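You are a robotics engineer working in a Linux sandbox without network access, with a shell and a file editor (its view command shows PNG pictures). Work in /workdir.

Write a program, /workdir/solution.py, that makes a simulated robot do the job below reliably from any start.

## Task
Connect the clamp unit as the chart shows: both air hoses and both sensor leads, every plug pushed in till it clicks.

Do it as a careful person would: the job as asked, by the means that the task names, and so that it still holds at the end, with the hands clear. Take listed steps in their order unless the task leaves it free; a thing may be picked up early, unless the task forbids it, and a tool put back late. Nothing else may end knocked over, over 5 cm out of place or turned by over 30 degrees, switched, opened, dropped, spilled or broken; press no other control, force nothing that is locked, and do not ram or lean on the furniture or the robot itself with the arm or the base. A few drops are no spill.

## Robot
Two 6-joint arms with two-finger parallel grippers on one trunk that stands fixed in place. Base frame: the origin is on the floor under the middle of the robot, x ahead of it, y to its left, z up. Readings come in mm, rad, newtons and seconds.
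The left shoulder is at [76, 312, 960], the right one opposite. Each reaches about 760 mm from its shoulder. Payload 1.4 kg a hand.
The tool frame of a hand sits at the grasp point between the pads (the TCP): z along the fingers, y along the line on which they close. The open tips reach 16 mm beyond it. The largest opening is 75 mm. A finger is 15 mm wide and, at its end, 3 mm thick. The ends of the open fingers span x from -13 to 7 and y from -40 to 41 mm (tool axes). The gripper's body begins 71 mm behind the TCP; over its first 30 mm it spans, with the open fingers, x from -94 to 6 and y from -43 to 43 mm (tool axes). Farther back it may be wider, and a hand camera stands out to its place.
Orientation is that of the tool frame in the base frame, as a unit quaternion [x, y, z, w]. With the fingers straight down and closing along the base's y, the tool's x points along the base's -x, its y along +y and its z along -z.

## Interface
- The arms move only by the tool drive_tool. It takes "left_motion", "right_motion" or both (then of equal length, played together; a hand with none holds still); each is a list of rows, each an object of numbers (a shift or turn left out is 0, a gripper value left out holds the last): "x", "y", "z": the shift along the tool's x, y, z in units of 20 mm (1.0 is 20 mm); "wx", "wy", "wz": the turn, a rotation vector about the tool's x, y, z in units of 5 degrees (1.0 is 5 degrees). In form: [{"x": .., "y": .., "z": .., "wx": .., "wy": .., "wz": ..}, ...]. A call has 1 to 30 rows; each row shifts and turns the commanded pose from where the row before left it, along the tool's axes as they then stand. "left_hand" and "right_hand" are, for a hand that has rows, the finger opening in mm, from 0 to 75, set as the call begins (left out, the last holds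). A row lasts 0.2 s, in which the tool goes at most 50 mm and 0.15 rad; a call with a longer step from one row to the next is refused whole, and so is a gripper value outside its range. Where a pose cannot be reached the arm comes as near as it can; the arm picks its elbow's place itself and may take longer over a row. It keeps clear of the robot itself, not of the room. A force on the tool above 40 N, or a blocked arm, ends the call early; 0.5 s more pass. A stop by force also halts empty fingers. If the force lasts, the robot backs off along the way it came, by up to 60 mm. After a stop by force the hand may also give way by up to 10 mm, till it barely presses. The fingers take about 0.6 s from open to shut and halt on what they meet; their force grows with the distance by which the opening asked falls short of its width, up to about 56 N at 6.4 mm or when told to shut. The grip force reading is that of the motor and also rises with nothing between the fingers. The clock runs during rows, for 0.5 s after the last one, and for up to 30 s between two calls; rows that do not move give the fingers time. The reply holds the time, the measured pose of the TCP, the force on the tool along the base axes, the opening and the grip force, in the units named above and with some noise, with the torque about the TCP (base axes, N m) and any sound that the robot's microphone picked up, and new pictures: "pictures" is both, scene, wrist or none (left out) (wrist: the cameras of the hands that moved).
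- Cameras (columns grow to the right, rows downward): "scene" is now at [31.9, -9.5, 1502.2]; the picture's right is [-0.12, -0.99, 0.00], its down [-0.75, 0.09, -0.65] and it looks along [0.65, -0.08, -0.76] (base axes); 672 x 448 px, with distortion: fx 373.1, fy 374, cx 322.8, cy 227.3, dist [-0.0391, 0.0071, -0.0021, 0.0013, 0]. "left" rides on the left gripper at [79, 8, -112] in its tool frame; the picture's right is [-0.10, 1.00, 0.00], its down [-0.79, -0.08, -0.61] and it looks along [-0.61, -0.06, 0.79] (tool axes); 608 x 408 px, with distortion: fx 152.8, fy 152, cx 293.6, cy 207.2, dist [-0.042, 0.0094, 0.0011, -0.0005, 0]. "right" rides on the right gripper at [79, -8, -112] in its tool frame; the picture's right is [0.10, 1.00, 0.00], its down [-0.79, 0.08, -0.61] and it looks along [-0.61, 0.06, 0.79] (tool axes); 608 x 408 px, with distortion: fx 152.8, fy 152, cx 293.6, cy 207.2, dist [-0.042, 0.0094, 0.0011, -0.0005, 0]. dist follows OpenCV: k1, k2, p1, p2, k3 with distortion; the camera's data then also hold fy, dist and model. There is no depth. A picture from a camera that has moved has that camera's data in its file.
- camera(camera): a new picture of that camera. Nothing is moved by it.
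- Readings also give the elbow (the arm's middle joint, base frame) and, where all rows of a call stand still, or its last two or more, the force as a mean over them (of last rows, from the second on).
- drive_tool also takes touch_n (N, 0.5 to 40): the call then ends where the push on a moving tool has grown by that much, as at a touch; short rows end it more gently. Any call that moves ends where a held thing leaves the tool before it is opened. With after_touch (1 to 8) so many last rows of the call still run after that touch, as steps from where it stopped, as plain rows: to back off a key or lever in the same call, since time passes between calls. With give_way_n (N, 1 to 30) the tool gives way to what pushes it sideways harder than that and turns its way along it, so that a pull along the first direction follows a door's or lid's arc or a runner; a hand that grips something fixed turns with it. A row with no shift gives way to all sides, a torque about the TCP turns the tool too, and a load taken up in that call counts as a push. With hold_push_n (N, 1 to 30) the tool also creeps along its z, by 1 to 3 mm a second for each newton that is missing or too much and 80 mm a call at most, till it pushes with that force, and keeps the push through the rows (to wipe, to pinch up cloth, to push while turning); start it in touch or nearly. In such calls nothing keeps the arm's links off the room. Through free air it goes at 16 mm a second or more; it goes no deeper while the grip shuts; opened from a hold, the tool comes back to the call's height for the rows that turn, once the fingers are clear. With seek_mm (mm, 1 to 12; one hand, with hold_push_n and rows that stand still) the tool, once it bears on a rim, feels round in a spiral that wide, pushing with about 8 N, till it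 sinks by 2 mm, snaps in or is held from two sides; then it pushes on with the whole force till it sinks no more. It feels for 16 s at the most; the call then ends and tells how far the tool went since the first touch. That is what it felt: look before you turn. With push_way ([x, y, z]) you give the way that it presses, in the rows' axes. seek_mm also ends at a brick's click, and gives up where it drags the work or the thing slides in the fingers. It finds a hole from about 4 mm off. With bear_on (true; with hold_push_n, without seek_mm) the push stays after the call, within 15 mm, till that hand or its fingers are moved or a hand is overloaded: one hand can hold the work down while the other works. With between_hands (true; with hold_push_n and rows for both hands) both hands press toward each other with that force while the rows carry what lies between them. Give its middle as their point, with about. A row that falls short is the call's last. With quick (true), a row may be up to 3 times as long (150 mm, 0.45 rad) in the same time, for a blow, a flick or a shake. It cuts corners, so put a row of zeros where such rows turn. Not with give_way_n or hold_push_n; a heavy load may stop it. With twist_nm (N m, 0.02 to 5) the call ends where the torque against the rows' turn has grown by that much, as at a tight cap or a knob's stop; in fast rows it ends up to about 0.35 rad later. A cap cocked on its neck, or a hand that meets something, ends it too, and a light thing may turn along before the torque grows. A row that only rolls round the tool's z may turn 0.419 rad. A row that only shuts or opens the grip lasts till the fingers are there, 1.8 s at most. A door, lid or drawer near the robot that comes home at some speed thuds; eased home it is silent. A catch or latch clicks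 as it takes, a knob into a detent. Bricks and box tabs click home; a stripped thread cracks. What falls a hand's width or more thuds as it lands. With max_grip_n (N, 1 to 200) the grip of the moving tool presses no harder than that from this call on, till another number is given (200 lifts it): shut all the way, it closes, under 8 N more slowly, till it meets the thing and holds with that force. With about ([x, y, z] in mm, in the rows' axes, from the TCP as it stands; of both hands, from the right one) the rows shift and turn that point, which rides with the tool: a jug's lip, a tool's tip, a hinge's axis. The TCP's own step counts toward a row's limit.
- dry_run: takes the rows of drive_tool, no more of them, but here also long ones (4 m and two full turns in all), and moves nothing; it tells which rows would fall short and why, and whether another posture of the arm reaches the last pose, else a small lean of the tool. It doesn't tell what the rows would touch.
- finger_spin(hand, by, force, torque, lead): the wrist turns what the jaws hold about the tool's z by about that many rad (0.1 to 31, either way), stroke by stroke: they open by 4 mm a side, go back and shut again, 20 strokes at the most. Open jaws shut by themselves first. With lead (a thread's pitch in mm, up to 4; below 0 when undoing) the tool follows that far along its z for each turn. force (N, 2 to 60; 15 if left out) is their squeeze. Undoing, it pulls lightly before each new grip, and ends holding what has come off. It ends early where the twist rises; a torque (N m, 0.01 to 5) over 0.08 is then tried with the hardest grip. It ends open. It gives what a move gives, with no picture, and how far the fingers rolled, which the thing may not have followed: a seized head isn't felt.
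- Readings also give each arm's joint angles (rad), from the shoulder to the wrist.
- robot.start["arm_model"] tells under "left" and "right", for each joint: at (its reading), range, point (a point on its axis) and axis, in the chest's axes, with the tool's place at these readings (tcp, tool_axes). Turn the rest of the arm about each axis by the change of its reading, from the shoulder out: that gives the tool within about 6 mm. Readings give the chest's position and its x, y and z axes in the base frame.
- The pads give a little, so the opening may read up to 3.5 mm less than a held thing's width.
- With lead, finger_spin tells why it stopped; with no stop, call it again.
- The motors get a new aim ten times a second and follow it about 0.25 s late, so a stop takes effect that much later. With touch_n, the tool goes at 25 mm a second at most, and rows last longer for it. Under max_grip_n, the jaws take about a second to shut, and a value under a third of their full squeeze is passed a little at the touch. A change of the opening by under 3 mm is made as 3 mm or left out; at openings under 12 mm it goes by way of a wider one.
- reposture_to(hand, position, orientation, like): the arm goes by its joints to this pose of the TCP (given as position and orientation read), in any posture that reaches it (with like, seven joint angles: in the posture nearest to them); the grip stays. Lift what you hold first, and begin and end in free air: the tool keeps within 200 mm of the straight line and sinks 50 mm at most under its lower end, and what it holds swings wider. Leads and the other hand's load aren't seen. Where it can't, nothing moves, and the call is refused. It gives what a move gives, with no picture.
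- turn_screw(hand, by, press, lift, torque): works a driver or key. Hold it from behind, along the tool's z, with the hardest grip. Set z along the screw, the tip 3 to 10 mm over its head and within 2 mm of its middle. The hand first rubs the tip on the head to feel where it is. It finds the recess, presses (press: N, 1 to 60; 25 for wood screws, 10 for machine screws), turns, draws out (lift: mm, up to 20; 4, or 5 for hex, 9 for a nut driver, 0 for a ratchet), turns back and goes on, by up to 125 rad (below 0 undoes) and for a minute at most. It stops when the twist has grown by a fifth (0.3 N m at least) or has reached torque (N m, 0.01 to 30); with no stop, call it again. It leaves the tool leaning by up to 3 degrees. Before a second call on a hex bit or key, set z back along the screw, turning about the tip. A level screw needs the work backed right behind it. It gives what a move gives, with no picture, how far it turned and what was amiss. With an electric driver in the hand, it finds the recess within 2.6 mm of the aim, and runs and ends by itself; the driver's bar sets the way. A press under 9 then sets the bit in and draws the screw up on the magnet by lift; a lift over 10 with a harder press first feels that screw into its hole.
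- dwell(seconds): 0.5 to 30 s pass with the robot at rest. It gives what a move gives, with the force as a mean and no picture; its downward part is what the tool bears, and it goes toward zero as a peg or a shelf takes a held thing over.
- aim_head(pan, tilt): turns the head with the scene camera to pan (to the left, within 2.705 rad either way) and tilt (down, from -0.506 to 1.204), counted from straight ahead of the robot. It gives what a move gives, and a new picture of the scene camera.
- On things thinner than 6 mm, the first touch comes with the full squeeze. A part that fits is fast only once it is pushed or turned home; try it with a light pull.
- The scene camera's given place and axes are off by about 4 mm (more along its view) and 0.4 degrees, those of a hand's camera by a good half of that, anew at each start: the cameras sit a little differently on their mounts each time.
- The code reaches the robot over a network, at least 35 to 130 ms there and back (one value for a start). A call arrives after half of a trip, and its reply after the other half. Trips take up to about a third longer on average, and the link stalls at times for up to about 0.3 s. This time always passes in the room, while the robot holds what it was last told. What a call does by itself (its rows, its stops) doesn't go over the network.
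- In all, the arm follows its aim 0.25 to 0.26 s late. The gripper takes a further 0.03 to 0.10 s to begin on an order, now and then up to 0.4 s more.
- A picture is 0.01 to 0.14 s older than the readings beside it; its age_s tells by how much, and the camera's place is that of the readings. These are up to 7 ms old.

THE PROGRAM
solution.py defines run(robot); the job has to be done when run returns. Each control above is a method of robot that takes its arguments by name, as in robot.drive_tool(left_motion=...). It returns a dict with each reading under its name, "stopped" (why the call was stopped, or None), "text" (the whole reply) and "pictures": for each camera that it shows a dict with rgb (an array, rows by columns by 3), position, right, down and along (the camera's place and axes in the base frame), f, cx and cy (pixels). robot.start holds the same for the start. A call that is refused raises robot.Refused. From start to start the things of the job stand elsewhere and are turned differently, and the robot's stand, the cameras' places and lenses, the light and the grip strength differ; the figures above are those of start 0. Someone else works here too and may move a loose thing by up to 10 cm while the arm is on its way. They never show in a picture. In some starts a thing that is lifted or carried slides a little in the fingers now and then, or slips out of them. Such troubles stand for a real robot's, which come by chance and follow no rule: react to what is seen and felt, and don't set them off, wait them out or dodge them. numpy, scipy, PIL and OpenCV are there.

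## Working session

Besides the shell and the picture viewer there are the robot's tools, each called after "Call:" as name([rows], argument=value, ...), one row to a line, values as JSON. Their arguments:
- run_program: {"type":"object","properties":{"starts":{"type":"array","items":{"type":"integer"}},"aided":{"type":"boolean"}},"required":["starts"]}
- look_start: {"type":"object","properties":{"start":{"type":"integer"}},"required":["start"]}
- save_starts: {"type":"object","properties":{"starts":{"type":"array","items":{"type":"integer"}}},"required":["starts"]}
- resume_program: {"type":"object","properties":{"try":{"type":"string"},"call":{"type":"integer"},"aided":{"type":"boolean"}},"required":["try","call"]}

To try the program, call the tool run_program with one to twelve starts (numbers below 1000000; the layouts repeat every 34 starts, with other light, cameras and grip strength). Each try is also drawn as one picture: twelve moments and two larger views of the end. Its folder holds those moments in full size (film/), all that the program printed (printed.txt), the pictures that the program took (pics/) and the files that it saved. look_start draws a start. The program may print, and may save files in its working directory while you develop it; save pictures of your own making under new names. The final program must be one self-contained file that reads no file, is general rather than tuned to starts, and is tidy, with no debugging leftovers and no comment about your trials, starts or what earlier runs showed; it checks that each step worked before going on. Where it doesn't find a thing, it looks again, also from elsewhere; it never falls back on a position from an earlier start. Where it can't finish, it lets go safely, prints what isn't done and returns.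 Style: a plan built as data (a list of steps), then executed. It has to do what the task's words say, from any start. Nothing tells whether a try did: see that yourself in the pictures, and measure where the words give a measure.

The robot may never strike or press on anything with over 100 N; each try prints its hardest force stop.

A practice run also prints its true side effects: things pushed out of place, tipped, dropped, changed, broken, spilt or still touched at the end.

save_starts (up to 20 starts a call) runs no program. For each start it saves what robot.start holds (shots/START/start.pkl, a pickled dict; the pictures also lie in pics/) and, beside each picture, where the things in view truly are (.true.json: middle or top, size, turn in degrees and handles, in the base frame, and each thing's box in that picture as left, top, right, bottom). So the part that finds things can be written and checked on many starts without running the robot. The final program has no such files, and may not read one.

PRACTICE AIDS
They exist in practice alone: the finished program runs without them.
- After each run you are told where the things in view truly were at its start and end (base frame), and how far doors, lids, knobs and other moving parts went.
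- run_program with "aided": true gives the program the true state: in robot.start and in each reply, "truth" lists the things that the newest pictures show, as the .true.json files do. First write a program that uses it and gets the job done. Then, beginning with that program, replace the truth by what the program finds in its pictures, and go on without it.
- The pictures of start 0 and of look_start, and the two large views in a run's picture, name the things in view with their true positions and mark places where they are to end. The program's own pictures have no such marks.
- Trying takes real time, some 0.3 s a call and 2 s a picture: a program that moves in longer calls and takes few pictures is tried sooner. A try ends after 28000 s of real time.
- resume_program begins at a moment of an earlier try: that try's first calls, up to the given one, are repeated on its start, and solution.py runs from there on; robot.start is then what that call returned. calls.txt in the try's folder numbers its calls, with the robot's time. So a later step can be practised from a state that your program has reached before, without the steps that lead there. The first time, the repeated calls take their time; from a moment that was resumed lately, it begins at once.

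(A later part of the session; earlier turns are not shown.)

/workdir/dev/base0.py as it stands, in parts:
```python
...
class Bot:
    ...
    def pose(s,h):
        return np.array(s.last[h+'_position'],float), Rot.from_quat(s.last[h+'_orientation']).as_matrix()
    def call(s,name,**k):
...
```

View /workdir/tmp/a.png

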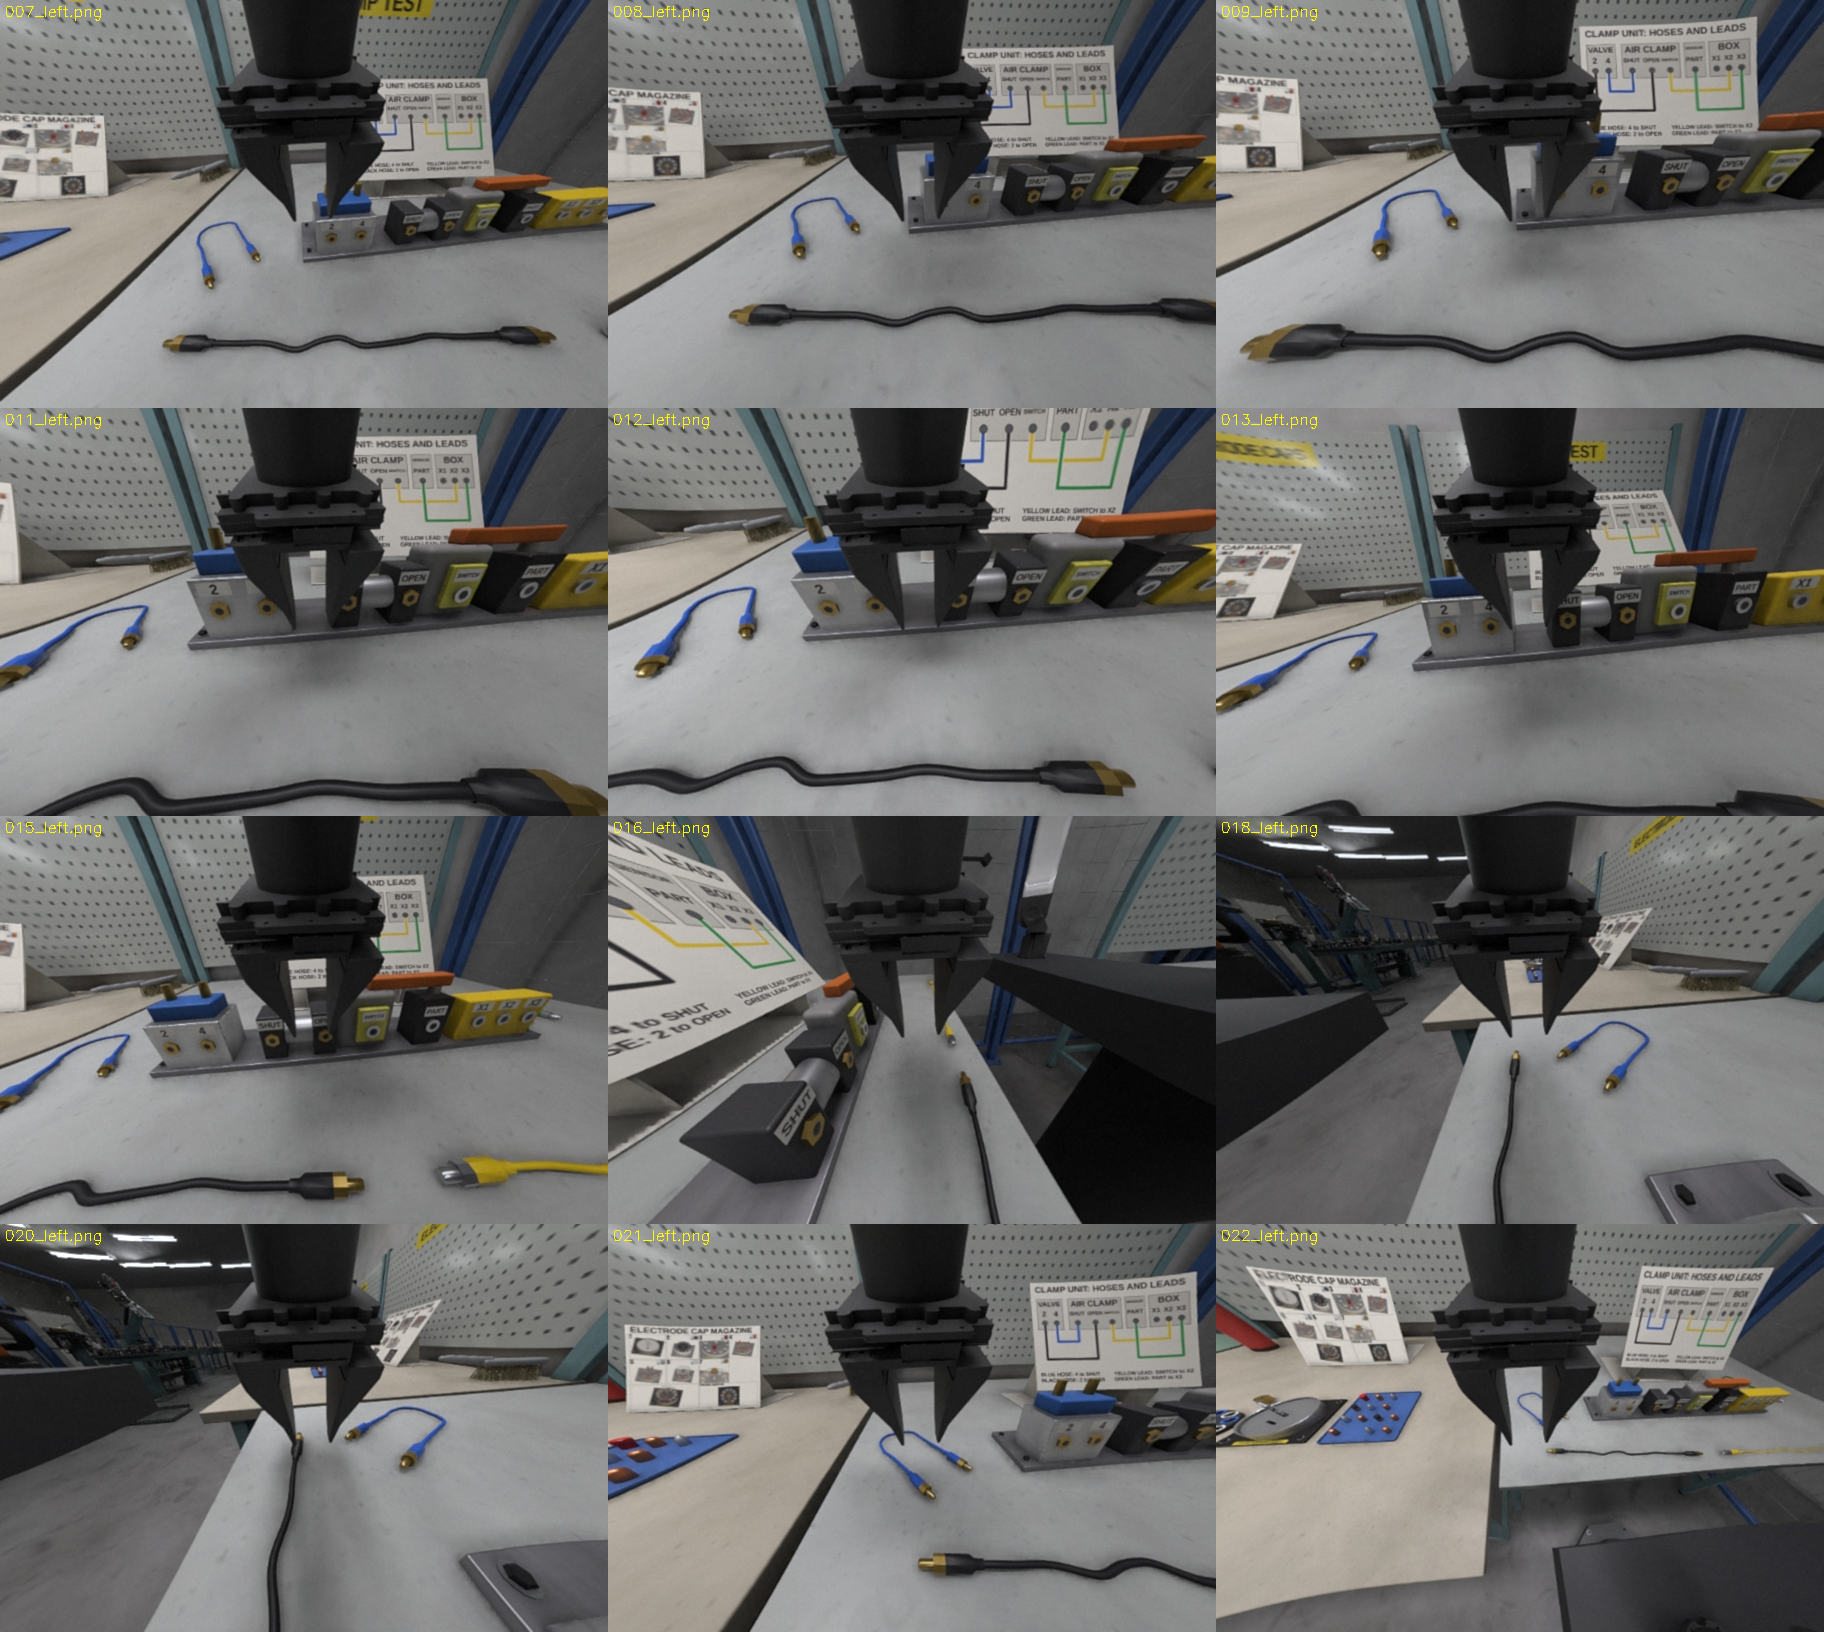

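View /workdir/tmp/b.png

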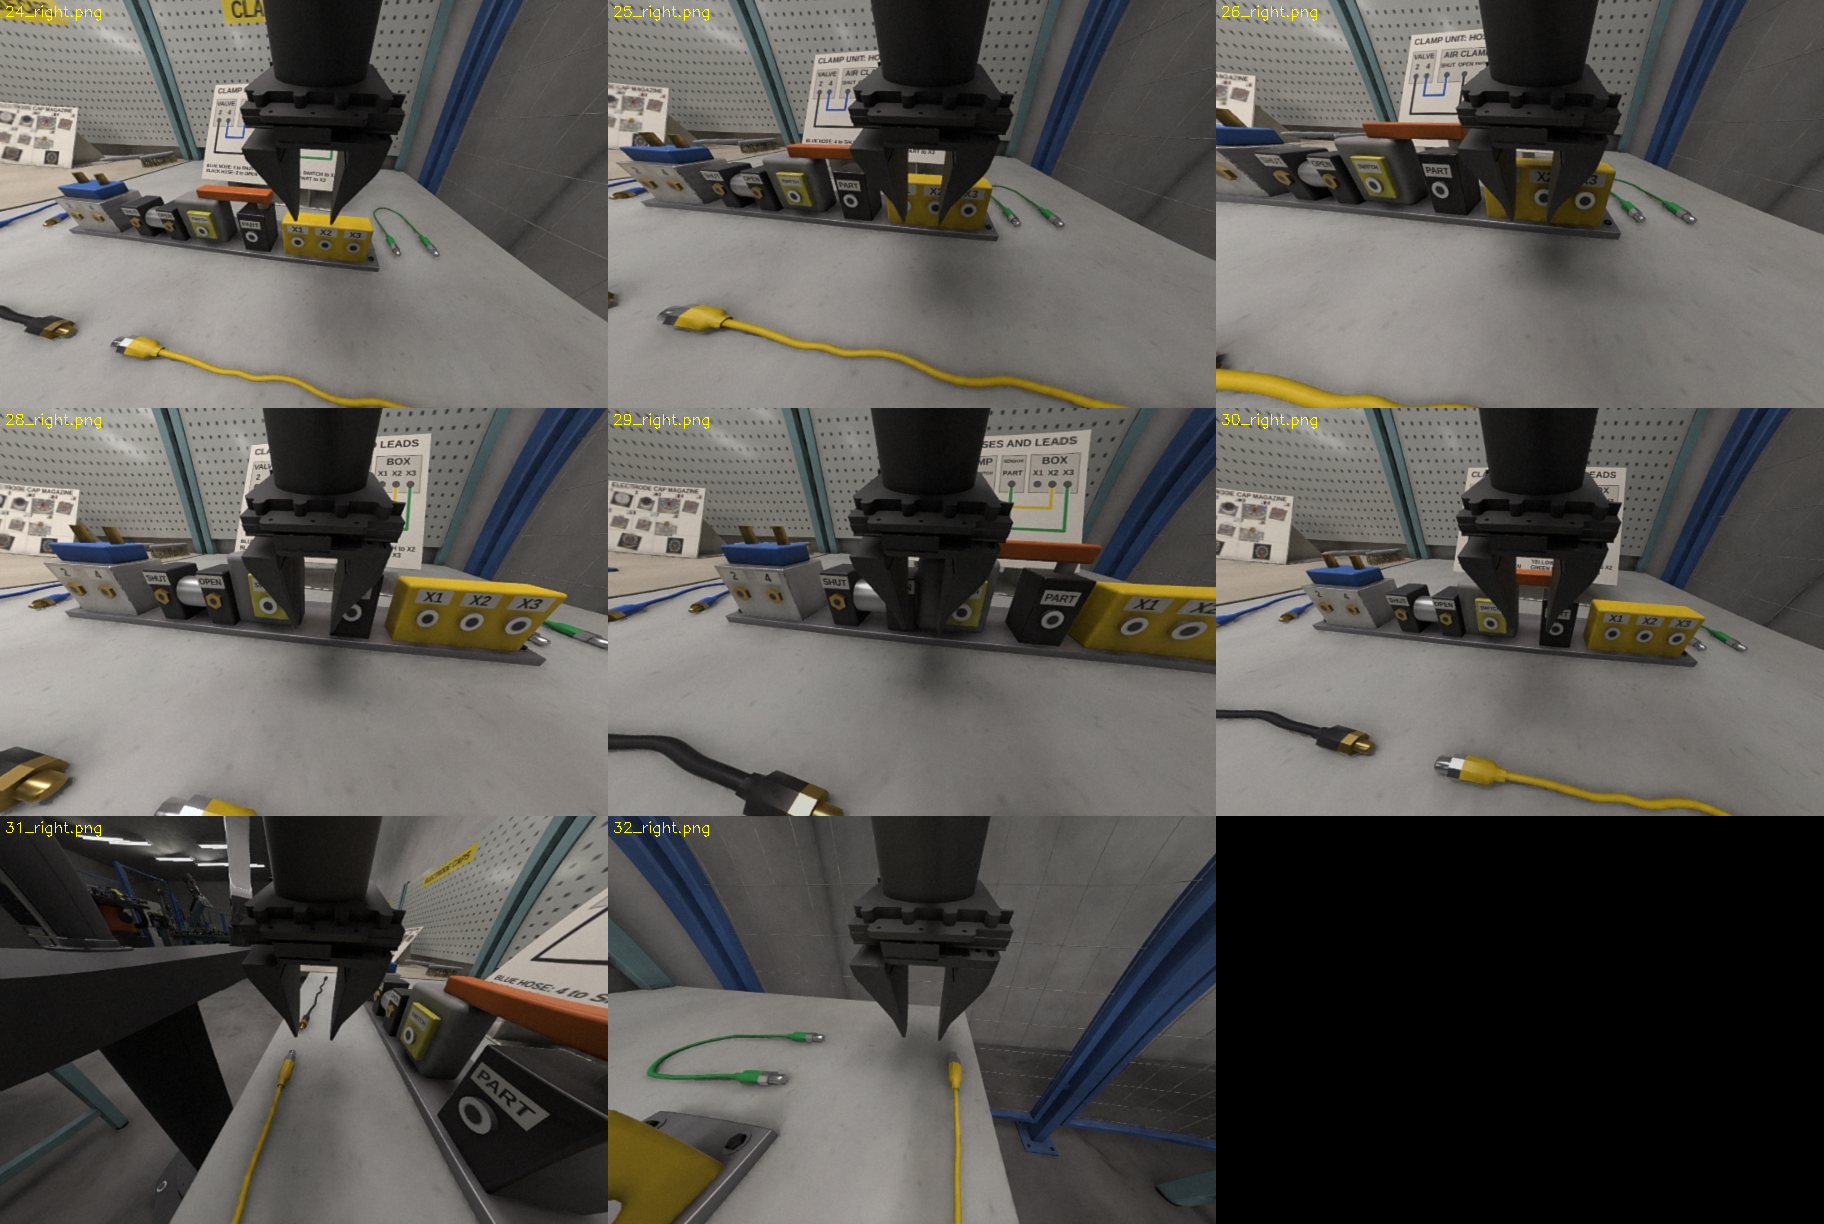

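```bash
cd /workdir; cat > dev/zoom.py <<'E'
import sys,cv2,numpy as np
def zoom(f,x0,y0,x1,y1,k,rot=None,grid=True,gamma=1.0):
    im=cv2.imread(f) if isinstance(f,str) else f
    if rot is None: rot=isinstance(f,str) and 'scene' not in f
    if rot: im=cv2.rotate(im,cv2.ROTATE_180)
    z=cv2.resize(im[y0:y1,x0:x1],None,fx=k,fy=k,interpolation=cv2.INTER_CUBIC)
    z=(255*(z/255.)**gamma).astype(np.uint8)
    if grid:
        for x in range((x0+9)//10*10,x1,10):
            X=int((x-x0+.5)*k); cv2.line(z,(X,0),(X,6),(0,255,255),1)
            if x%20==0: cv2.putText(z,str(x),(X-12,18),0,0.4,(0,255,255),1)
        for y in range((y0+9)//10*10,y1,10):
            Y=int((y-y0+.5)*k); cv2.line(z,(0,Y),(6,Y),(0,255,255),1); cv2.putText(z,str(y),(8,Y+4),0,0.4,(0,255,255),1)
    return z
E
python3 - <<'E'
import sys; sys.path.insert(0,'dev')
from zoom import *
d='runs/004_start5/pics/'
cv2.imwrite('tmp/a.png',np.vstack([zoom(d+'015_left.png',130,140,570,280,4,gamma=.7),zoom(d+'030_right.png',80,130,520,270,4,gamma=.7),zoom(d+'006_scene.png',190,160,490,255,5.8667,gamma=.7)[:,:1760]]))
cv2.imwrite('tmp/b.png',np.vstack([zoom(d+'015_left.png',270,335,540,390,6,gamma=.7),zoom(d+'030_right.png',80,305,350,390,6,gamma=.7),zoom(d+'021_left.png',230,195,500,370,6,gamma=.7)]))
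E
```

```text
(no output)
```

View /workdir/tmp/a.png

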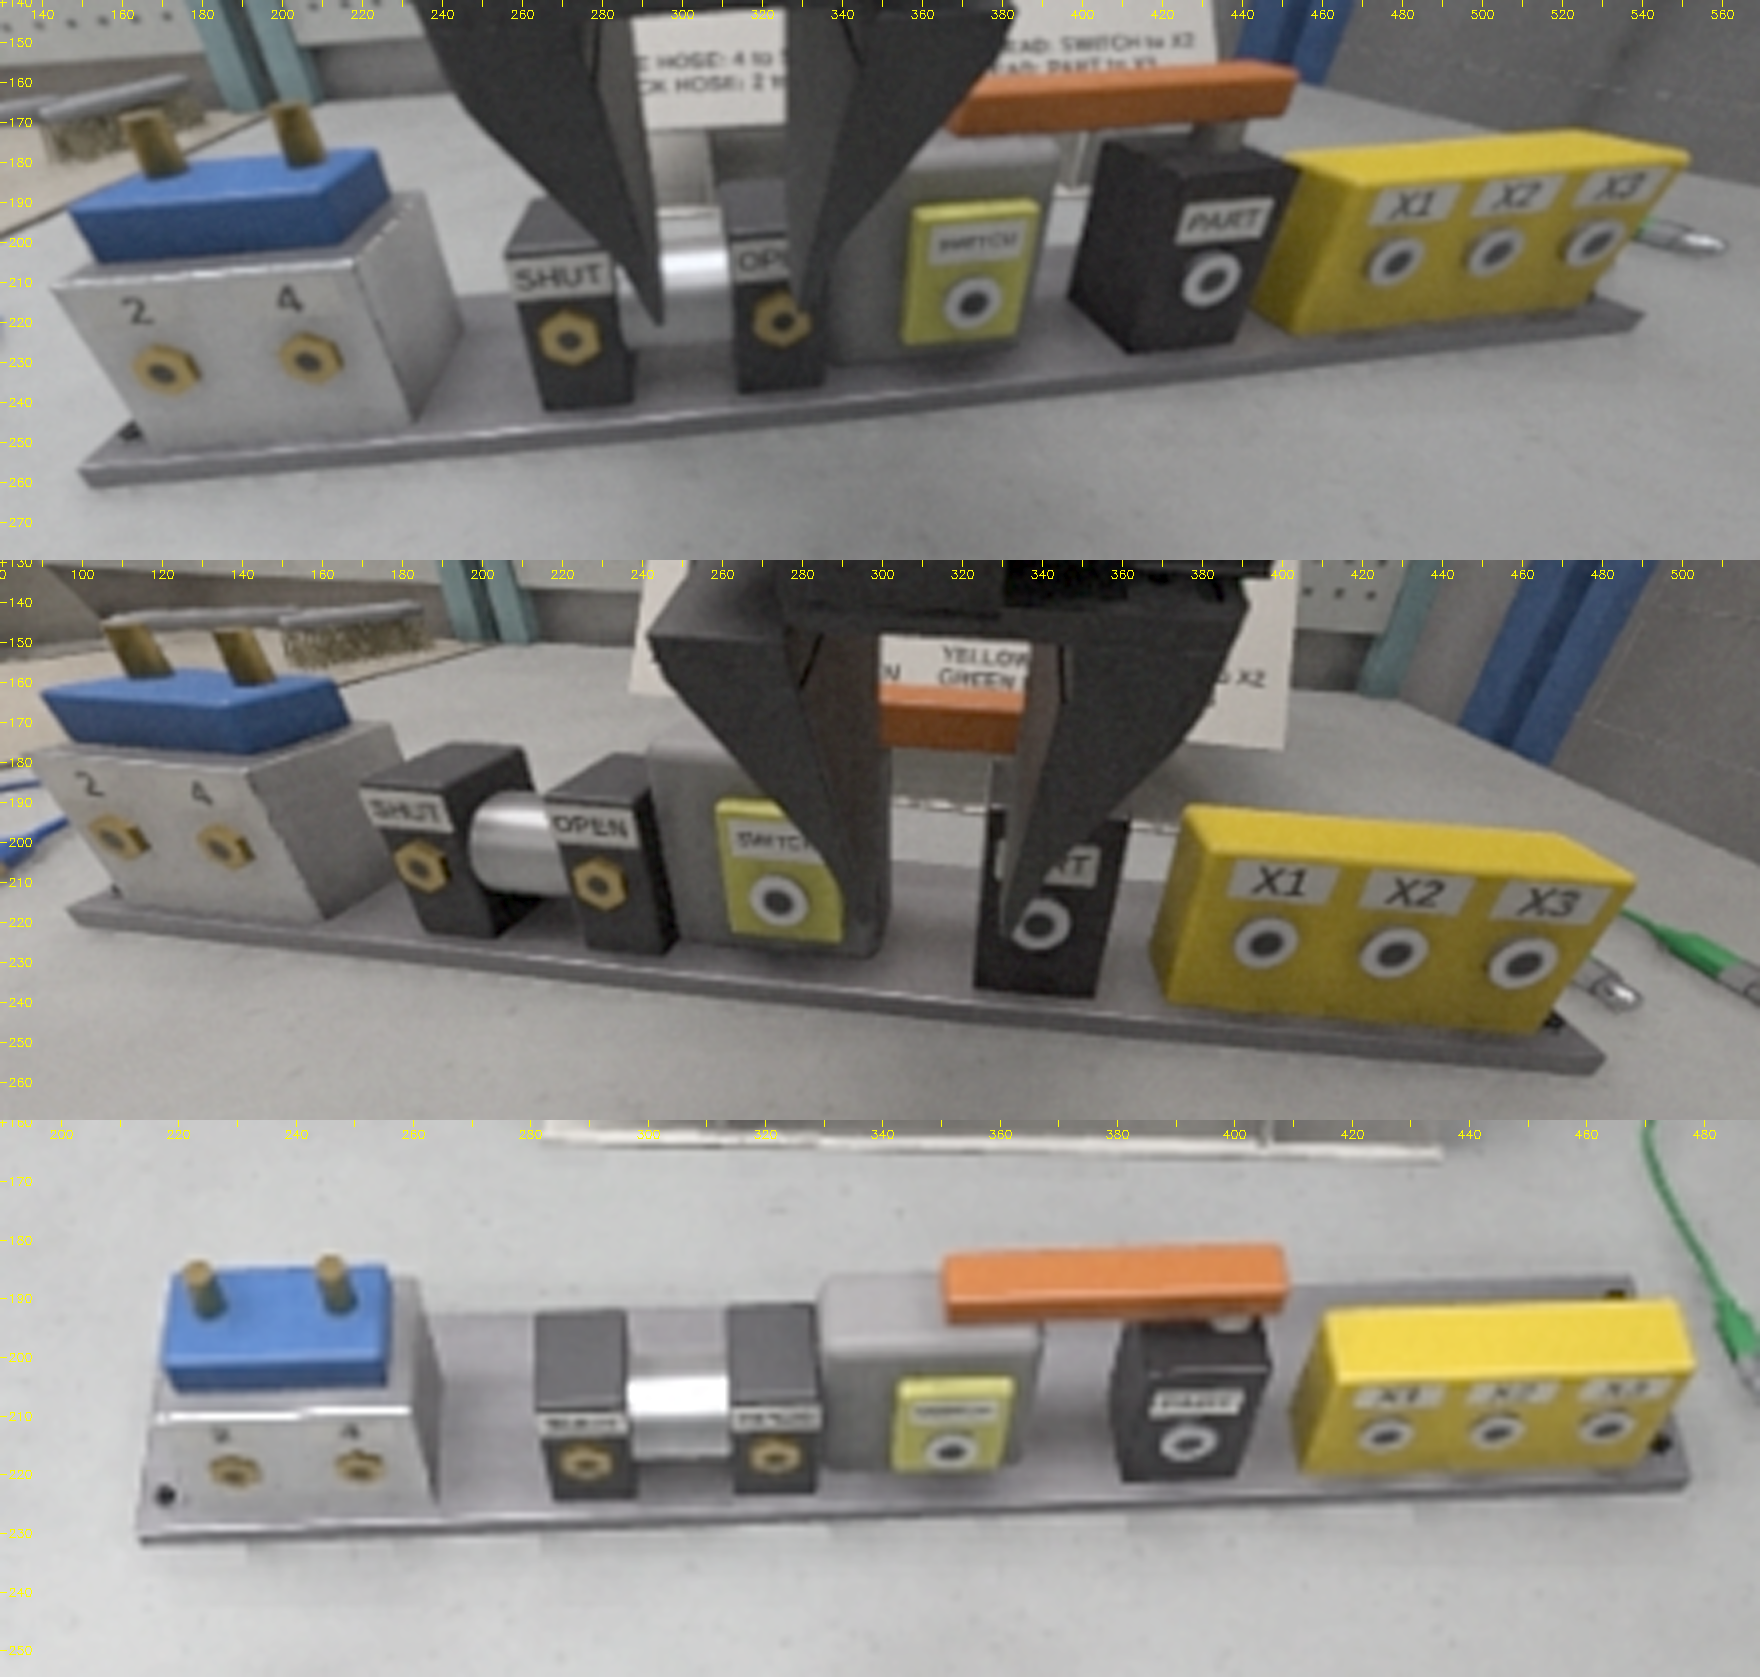

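View /workdir/tmp/b.png

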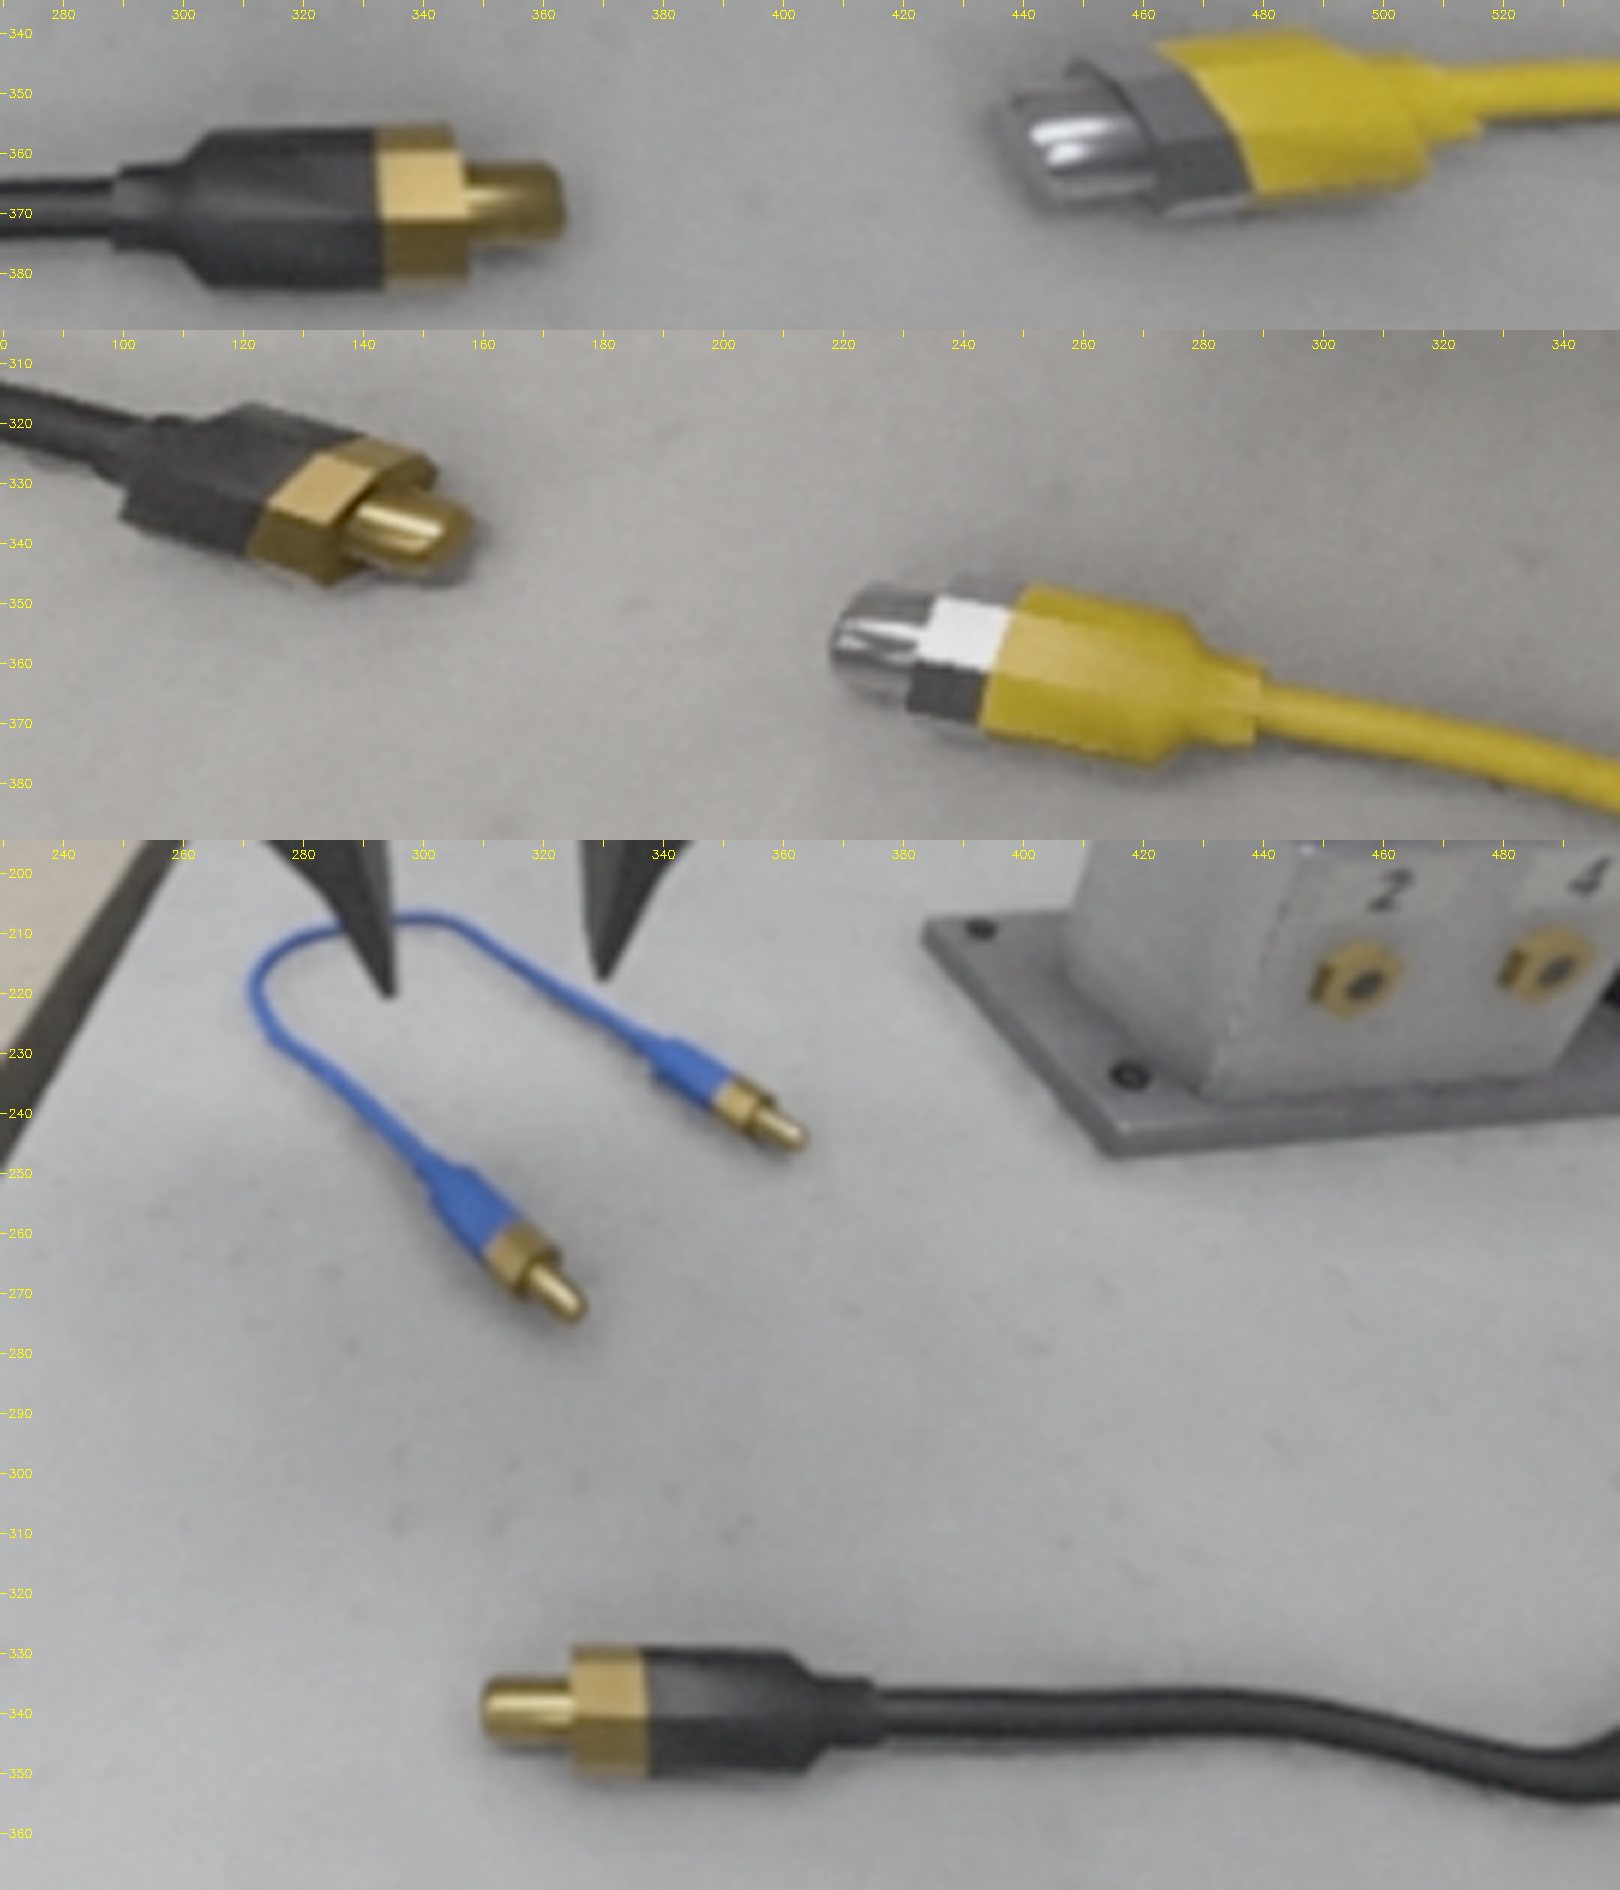

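```bash
cd /workdir; cat > dev/camio.py <<'E'
import json,cv2,numpy as np
from scipy.spatial.transform import Rotation as Rot
np.set_printoptions(precision=2, suppress=True, linewidth=170)
def load(f):
    f=f.replace('.png','').replace('.json','')
    d=json.load(open(f+'.json')); d['rgb']=cv2.imread(f+'.png')[:,:,::-1].copy()
    for k in ('position','right','down','along','dist'): d[k]=np.array(d[k],float)
    return d
E
cat > dev/ba0.py <<'E'
import sys; sys.path.insert(0,'dev')
from camio import *
from scipy.optimize import least_squares
d='runs/004_start5/pics/'
A=dict(s2=(161,372),s4=(309,359),shut=(568,341),open=(785,322),sw=(973,302),part=(1217,280),x1=(1397,260),x2=(1497,252),x3=(1599,243),
 pl_flt=(78,469),pl_flb=(87,488),pl_frt=(1643,314),pl_frb=(1630,331),v_flt=(51,283),v_frt=(353,262),v_frb=(414,422),v_brt=(425,191),
 b_flt=(68,205),b_frt=(312,190),b_brt=(378,148),b_flb=(98,266),b_frb=(334,248),sh_flt=(503,258),sh_flb=(544,410),sh_frb=(633,403),op_flb=(738,394),op_frb=(824,387),
 y_flt=(1358,185),y_frt=(1691,157),y_blt=(1283,153),y_brt=(1578,129),y_flb=(1295,336),y_frb=(1588,305),p_flb=(1130,354),p_frb=(1228,346),p_blt=(1100,141),p_flt=(1187,172),
 sw_flt=(913,210),sw_frt=(1040,203),sw_flb=(902,347),sw_frb=(1016,338),o_frt=(1298,72),o_frb=(1284,118),o_flb=(952,138),bolt_l=(130,432),m1=(148,113),m2=(290,106))
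B=dict(s2=(116,838),s4=(221,847),shut=(419,867),open=(598,885),sw=(778,902),part=(1039,924),x1=(1266,944),x2=(1394,954),x3=(1524,964),
 pl_flt=(66,909),pl_flb=(77,924),pl_frt=(1606,1057),pl_frb=(1596,1075),v_frt=(246,769),v_frb=(327,922),v_brt=(386,722),
 b_flt=(39,690),b_frt=(212,703),b_brt=(333,678),b_flb=(73,744),b_frb=(241,756),sh_flt=(359,781),sh_frt=(438,787),sh_flb=(425,936),sh_frb=(498,941),op_flb=(586,950),op_frb=(669,957),op_flt=(545,796),op_frt=(634,803),sh_brt=(522,745),
 y_flt=(1207,838),y_frt=(1635,877),y_blt=(1185,804),y_brt=(1555,833),y_flb=(1168,1001),y_frb=(1538,1033),p_flb=(974,988),p_frb=(1096,998),
 sw_flt=(716,805),sw_flb=(732,934),sw_frb=(841,942),m1=(123,626),m2=(234,631))
C=dict(s2=(233,1473),s4=(359,1467),shut=(587,1463),open=(774,1457),sw=(950,1452),part=(1189,1444),x1=(1388,1436),x2=(1497,1433),x3=(1607,1428),
 pl_flt=(137,1535),pl_frt=(1690,1480),pl_brt=(1632,1276),v_flt=(157,1413),v_frt=(409,1410),v_frb=(436,1504),v_brt=(415,1279),
 b_flt=(162,1358),b_frt=(387,1354),b_brt=(387,1266),b_blt=(173,1271),b_flb=(171,1392),b_frb=(388,1386),sh_flt=(538,1405),sh_frt=(628,1403),sh_flb=(553,1501),sh_frb=(637,1498),sh_brt=(624,1309),op_flb=(733,1495),op_frb=(816,1492),op_flt=(727,1399),op_frt=(819,1396),
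 y_flt=(1343,1378),y_frt=(1695,1366),y_blt=(1326,1312),y_brt=(1672,1298),y_flb=(1308,1476),y_frb=(1640,1466),p_flb=(1121,1483),p_frb=(1236,1479),p_flt=(1151,1376),p_frt=(1272,1370),
 sw_flt=(899,1393),sw_frt=(1013,1391),sw_flb=(893,1472),sw_frb=(999,1470),o_frt=(1287,1288),o_frb=(1279,1312),o_flb=(946,1321),o_flt=(946,1297),o_brt=(1282,1244),bolt_l=(166,1496),m1=(197,1275),m2=(331,1269))
views=[]
for f,P,x0,y0,k,off in ((d+'015_left',A,130,140,4,0),(d+'030_right',B,80,130,4,560),(d+'006_scene',C,190,160,5.8667,1120)):
    c=load(f); h,w=c['rgb'].shape[:2]; Q={}
    for n,(X,Y) in P.items():
        u=X/k+x0-.5; v=(Y-off)/k+y0-.5
        if 'scene' not in f: u,v=w-1-u,h-1-v
        Q[n]=np.array([u,v])
    views.append((c,Q))
names=sorted({n for n in list(A)+list(B)+list(C) if sum(n in V for V in (A,B,C))>1})
def proj(c,dx,X):
    R=np.array([c['right'],c['down'],c['along']]).T; R=Rot.from_rotvec(dx[3:]).as_matrix()@R
    Y=(X-c['position']-dx[:3])@R
    K=np.array([[c['f'],0,c['cx']],[0,c['fy'],c['cy']],[0,0,1]])
    return cv2.projectPoints(Y,np.zeros(3),np.zeros(3),K,c['dist'])[0][:,0]
def res(x):
    X=x[18:].reshape(-1,3); r=[]
    for i,(c,Q) in enumerate(views):
        idx=[j for j,n in enumerate(names) if n in Q]
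        r.append((proj(c,x[6*i:6*i+6],X[idx])-np.array([Q[names[j]] for j in idx])).ravel()/.4)
        r.append(x[6*i:6*i+6]/(np.array([3,3,3,.005,.005,.005]) if i==2 else np.array([10,10,10,.1,.1,.1])))
    for n in ('pl_flb','pl_frb'): r.append([(X[names.index(n),2]-740)/.3])
    for n in ('pl_flt','pl_frt'): r.append([(X[names.index(n),2]-748)/.5])
    return np.concatenate(r)
x=np.r_[np.zeros(18),np.tile([500,0,780.],len(names))]
s=least_squares(res,x,loss='soft_l1',x_scale='jac'); x=s.x
print(np.std(s.fun)); 
for i in range(3): print(x[6*i:6*i+3],np.degrees(x[6*i+3:6*i+6]))
X=dict(zip(names,x[18:].reshape(-1,3)))
ey=X['pl_flt']-X['pl_frt']; ey[2]=0; ey/=np.linalg.norm(ey); ex=np.cross(ey,[0,0,1]); o=(X['pl_flt']+X['pl_frt'])/2; o[2]=740
print(o,np.degrees(np.arctan2(ex[1],ex[0])))
for n in names: print(n,np.array([ex,ey,[0,0,1]])@(X[n]-o))
E
python3 dev/ba0.py
```

```text
0.7631154090006667
[ 4.02  1.9  -4.76] [0.14 1.   0.61]
[ 4.81  1.11 -1.28] [-0.02  1.2   0.99]
[-0.75 -0.27 -0.3 ] [-0.09  0.1  -0.02]
[462.39 -76.59 740.  ] 0.4051859015601122
b_brt [ 58.71 207.81 104.56]
b_flb [ 17.75 292.41  82.65]
b_flt [ 17.68 290.31 105.2 ]
b_frb [ 13.37 209.1   85.01]
b_frt [ 12.28 208.07 106.45]
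bolt_l [ 12.86 311.77  13.57]
m1 [ 40.22 271.62 127.14]
m2 [ 41.76 224.11 126.62]
o_flb [ 24.47  -4.52 103.74]
o_frb [  22.27 -132.21  104.06]
o_frt [  22.03 -131.12  120.96]
op_flb [ 5.44 77.53 12.4 ]
op_flt [ 8.3  78.75 80.38]
op_frb [ 7.61 43.19 10.27]
op_frt [ 7.41 43.65 80.98]
open [-0.14 60.2  49.02]
p_flb [  4.54 -82.79  13.11]
p_flt [  3.86 -81.75  92.89]
p_frb [   7.94 -131.2     9.32]
part [  -1.39 -103.32   50.27]
pl_flb [ -0.34 324.4   -0.06]
pl_flt [  0.   323.7    8.19]
pl_frb [  -0.31 -324.29   -0.1 ]
pl_frt [   0.   -323.7     8.29]
s2 [  2.69 275.96  47.58]
s4 [  2.06 225.01  48.67]
sh_brt [ 50.68 118.14  82.48]
sh_flb [  6.15 151.8   11.87]
sh_flt [  6.13 151.97  81.23]
sh_frb [  6.04 117.69  12.  ]
sh_frt [  4.58 117.21  83.  ]
shut [  0.91 135.49  48.39]
sw [ 0.23 -8.87 49.09]
sw_flb [ 5.89 13.32 27.36]
sw_flt [ 8.23 13.39 82.76]
sw_frb [  3.7  -30.59  29.04]
sw_frt [  4.38 -29.77  85.14]
v_brt [ 68.6  200.32  81.97]
v_flt [  6.16 297.06  83.68]
v_frb [  7.3  201.04  10.97]
v_frt [  6.7 200.6  82.4]
x1 [   0.73 -183.44   48.84]
x2 [   0.27 -227.76   48.9 ]
x3 [  -0.39 -272.32   49.43]
y_blt [  38.89 -157.12   82.64]
y_brt [  37.02 -295.06   84.08]
y_flb [   5.35 -158.47   13.33]
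y_flt [   6.48 -155.98   83.21]
y_frb [   3.93 -298.8    14.06]
y_frt [   5.88 -296.78   82.9 ]
```

```bash
cd /workdir; cat > dev/trk0.py <<'E'
import sys; sys.path.insert(0,'dev')
from camio import *
from scipy.ndimage import map_coordinates
def rv(v): return Rot.from_rotvec(v).as_matrix()
def lg(R): return Rot.from_matrix(R).as_rotvec()
def T(p,R):
    M=np.eye(4); M[:3,:3]=R; M[:3,3]=p; return M
def inv(M): return T(-M[:3,:3].T@M[:3,3],M[:3,:3].T)
class Cam:
    def __init__(s,d):
        s.rgb=d['rgb']; s.f=np.array([d['f'],d['fy']]); s.c=np.array([d['cx'],d['cy']]); s.k=d['dist']
        R=np.array([d['right'],d['down'],d['along']]).T; u,_,v=np.linalg.svd(R); s.given=T(d['position'],u@v)
    def distort(s,x):
        k1,k2,p1,p2,k3=s.k; a,b=x[...,0],x[...,1]; r=np.minimum(a*a+b*b,7); g=1+r*(k1+r*(k2+r*k3))
        return np.stack([a*g+2*p1*a*b+p2*(r+2*a*a),b*g+p1*(r+2*b*b)+2*p2*a*b],-1)
    def proj(s,M,X):
        Y=(X-M[:3,3])@M[:3,:3]; z=np.maximum(Y[...,2:],1)
        return s.distort(Y[...,:2]/z)*s.f+s.c
    def rays(s,M,u):
        t=(u-s.c)/s.f; x=t.copy()
        for _ in range(8): x+=t-s.distort(x)
        return np.concatenate([x,np.ones_like(x[...,:1])],-1)@M[:3,:3].T
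BOX=dict(plate=[0,88,-324,324,0,10],valve=[6,68,201,298,10,83],blue=[14,58,208,291,83,105],shut=[6,51,118,152,10,82],open=[6,51,43,78,10,82],
 body=[14,62,-40,43,12,102],switch=[5,14,-30,14,28,84],part=[5,50,-131,-82,10,93],orange=[22,45,-132,-4,104,121],yellow=[5,38,-298,-157,10,83],
 l_shut=[5.5,6,119,151,66,80],l_open=[5.5,6,44,77,66,80],l_sw=[4.5,5,-27,10,64,79],l_part=[4.5,5,-122,-85,64,80],l_x1=[4.5,5,-200,-166,64,79],l_x2=[4.5,5,-245,-211,64,79],l_x3=[4.5,5,-289,-255,64,79])
SOCK=dict(s2=[1,276,49,4.2],s4=[1,225,49,4.2],shut=[1,135.5,49,4.2],open=[1,60,49,4.2],sw=[1,-9,49,5.5],part=[1,-103.5,49,5.5],x1=[1,-183.5,49,5.5],x2=[1,-228,49,5.5],x3=[1,-272.5,49,5.5])
def samples(boxes,socks,ref=None):
    P=[];Tn=[];own=[]
    for i,b in enumerate(boxes):
        b=b.reshape(3,2); r=b if ref is None else ref[i].reshape(3,2)
        for a in range(3):
            L=r[a,1]-r[a,0]
            if L<8: continue
            n=max(1,int((L-6)/(6 if L<200 else 10))); t=(3+(np.arange(n)+.5)/n*(L-6))/L
            o=[k for k in range(3) if k!=a]
            for u in (0,1):
                for v in (0,1):
                    if r[0,1]-r[0,0]<1 and u==1: continue
                    X=np.zeros((n,3)); X[:,a]=b[a,0]+t*(b[a,1]-b[a,0]); X[:,o[0]]=b[o[0],u]; X[:,o[1]]=b[o[1],v]
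                    P.append(X); Tn.append(np.tile(np.eye(3)[a],(n,1))); own+=[i]*n
    an=np.arange(12)*np.pi/6
    for j,s in enumerate(socks):
        P.append(s[:3]+s[3]*np.c_[0*an,np.cos(an),np.sin(an)]); Tn.append(np.c_[0*an,-np.sin(an),np.cos(an)]); own+=[len(boxes)+j]*12
    return np.vstack(P),np.vstack(Tn),np.array(own)
def cast(boxes,o,D):
    with np.errstate(divide='ignore',invalid='ignore'):
        t0=(boxes[None,:,0::2]-o)/D[:,None]; t1=(boxes[None,:,1::2]-o)/D[:,None]
    lo=np.minimum(t0,t1); near=lo.max(2); far=np.maximum(t0,t1).min(2)
    near=np.where((near<far)&(near>0),near,np.inf); i=near.argmin(1); k=np.arange(len(D))
    t=near[k,i]; return np.where(np.isfinite(t),i,-1),lo[k,i].argmax(1),t
def draw(c,M,boxes,socks,k=3,crop=None,extra=None):
    P,Tn,own=samples(boxes,socks); o=M[:3,3]; _,_,t=cast(boxes,o,P-o); vis=t>1-1.5/np.linalg.norm(P-o,axis=1)
    u=c.proj(M,P[vis]); im=cv2.resize((255*(c.rgb[:,:,::-1]/255.)**.7).astype(np.uint8),None,fx=k,fy=k,interpolation=cv2.INTER_CUBIC)
    for x in (u+.5)*k-.5: 
        if abs(x).max()<1e4: cv2.circle(im,(int(x[0]*16),int(x[1]*16)),16,(0,0,255),-1,cv2.LINE_AA,4)
    if extra is not None:
        for x in (extra+.5)*k-.5: cv2.circle(im,(int(x[0]*16),int(x[1]*16)),16,(0,255,0),-1,cv2.LINE_AA,4)
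    if c.rgb.shape[1]<650: im=cv2.rotate(im,cv2.ROTATE_180)
    if crop: im=im[crop[1]*k:crop[3]*k,crop[0]*k:crop[2]*k]
    return im
if __name__=='__main__':
    U=T([462.39,-76.59,740],rv([0,0,np.radians(.405)])); d='runs/004_start5/pics/'
    boxes=np.array(list(BOX.values()),float); socks=np.array(list(SOCK.values()),float); out=[]
    for f,dp,dr,crop in (('015_left',[4.02,1.9,-4.76],[.14,1,.61],(130,140,570,280)),('030_right',[4.81,1.11,-1.28],[-.02,1.2,.99],(80,130,520,270)),('006_scene',[-.75,-.27,-.3],[-.09,.1,-.02],(130,160,570,255))):
        c=Cam(load(d+f)); M=inv(U)@T(c.given[:3,3]+dp,rv(np.radians(dr))@c.given[:3,:3]); out.append(draw(c,M,boxes,socks,4,crop))
    cv2.imwrite('tmp/a.png',np.vstack(out))
E
python3 dev/trk0.py
```

```text
(no output)
```

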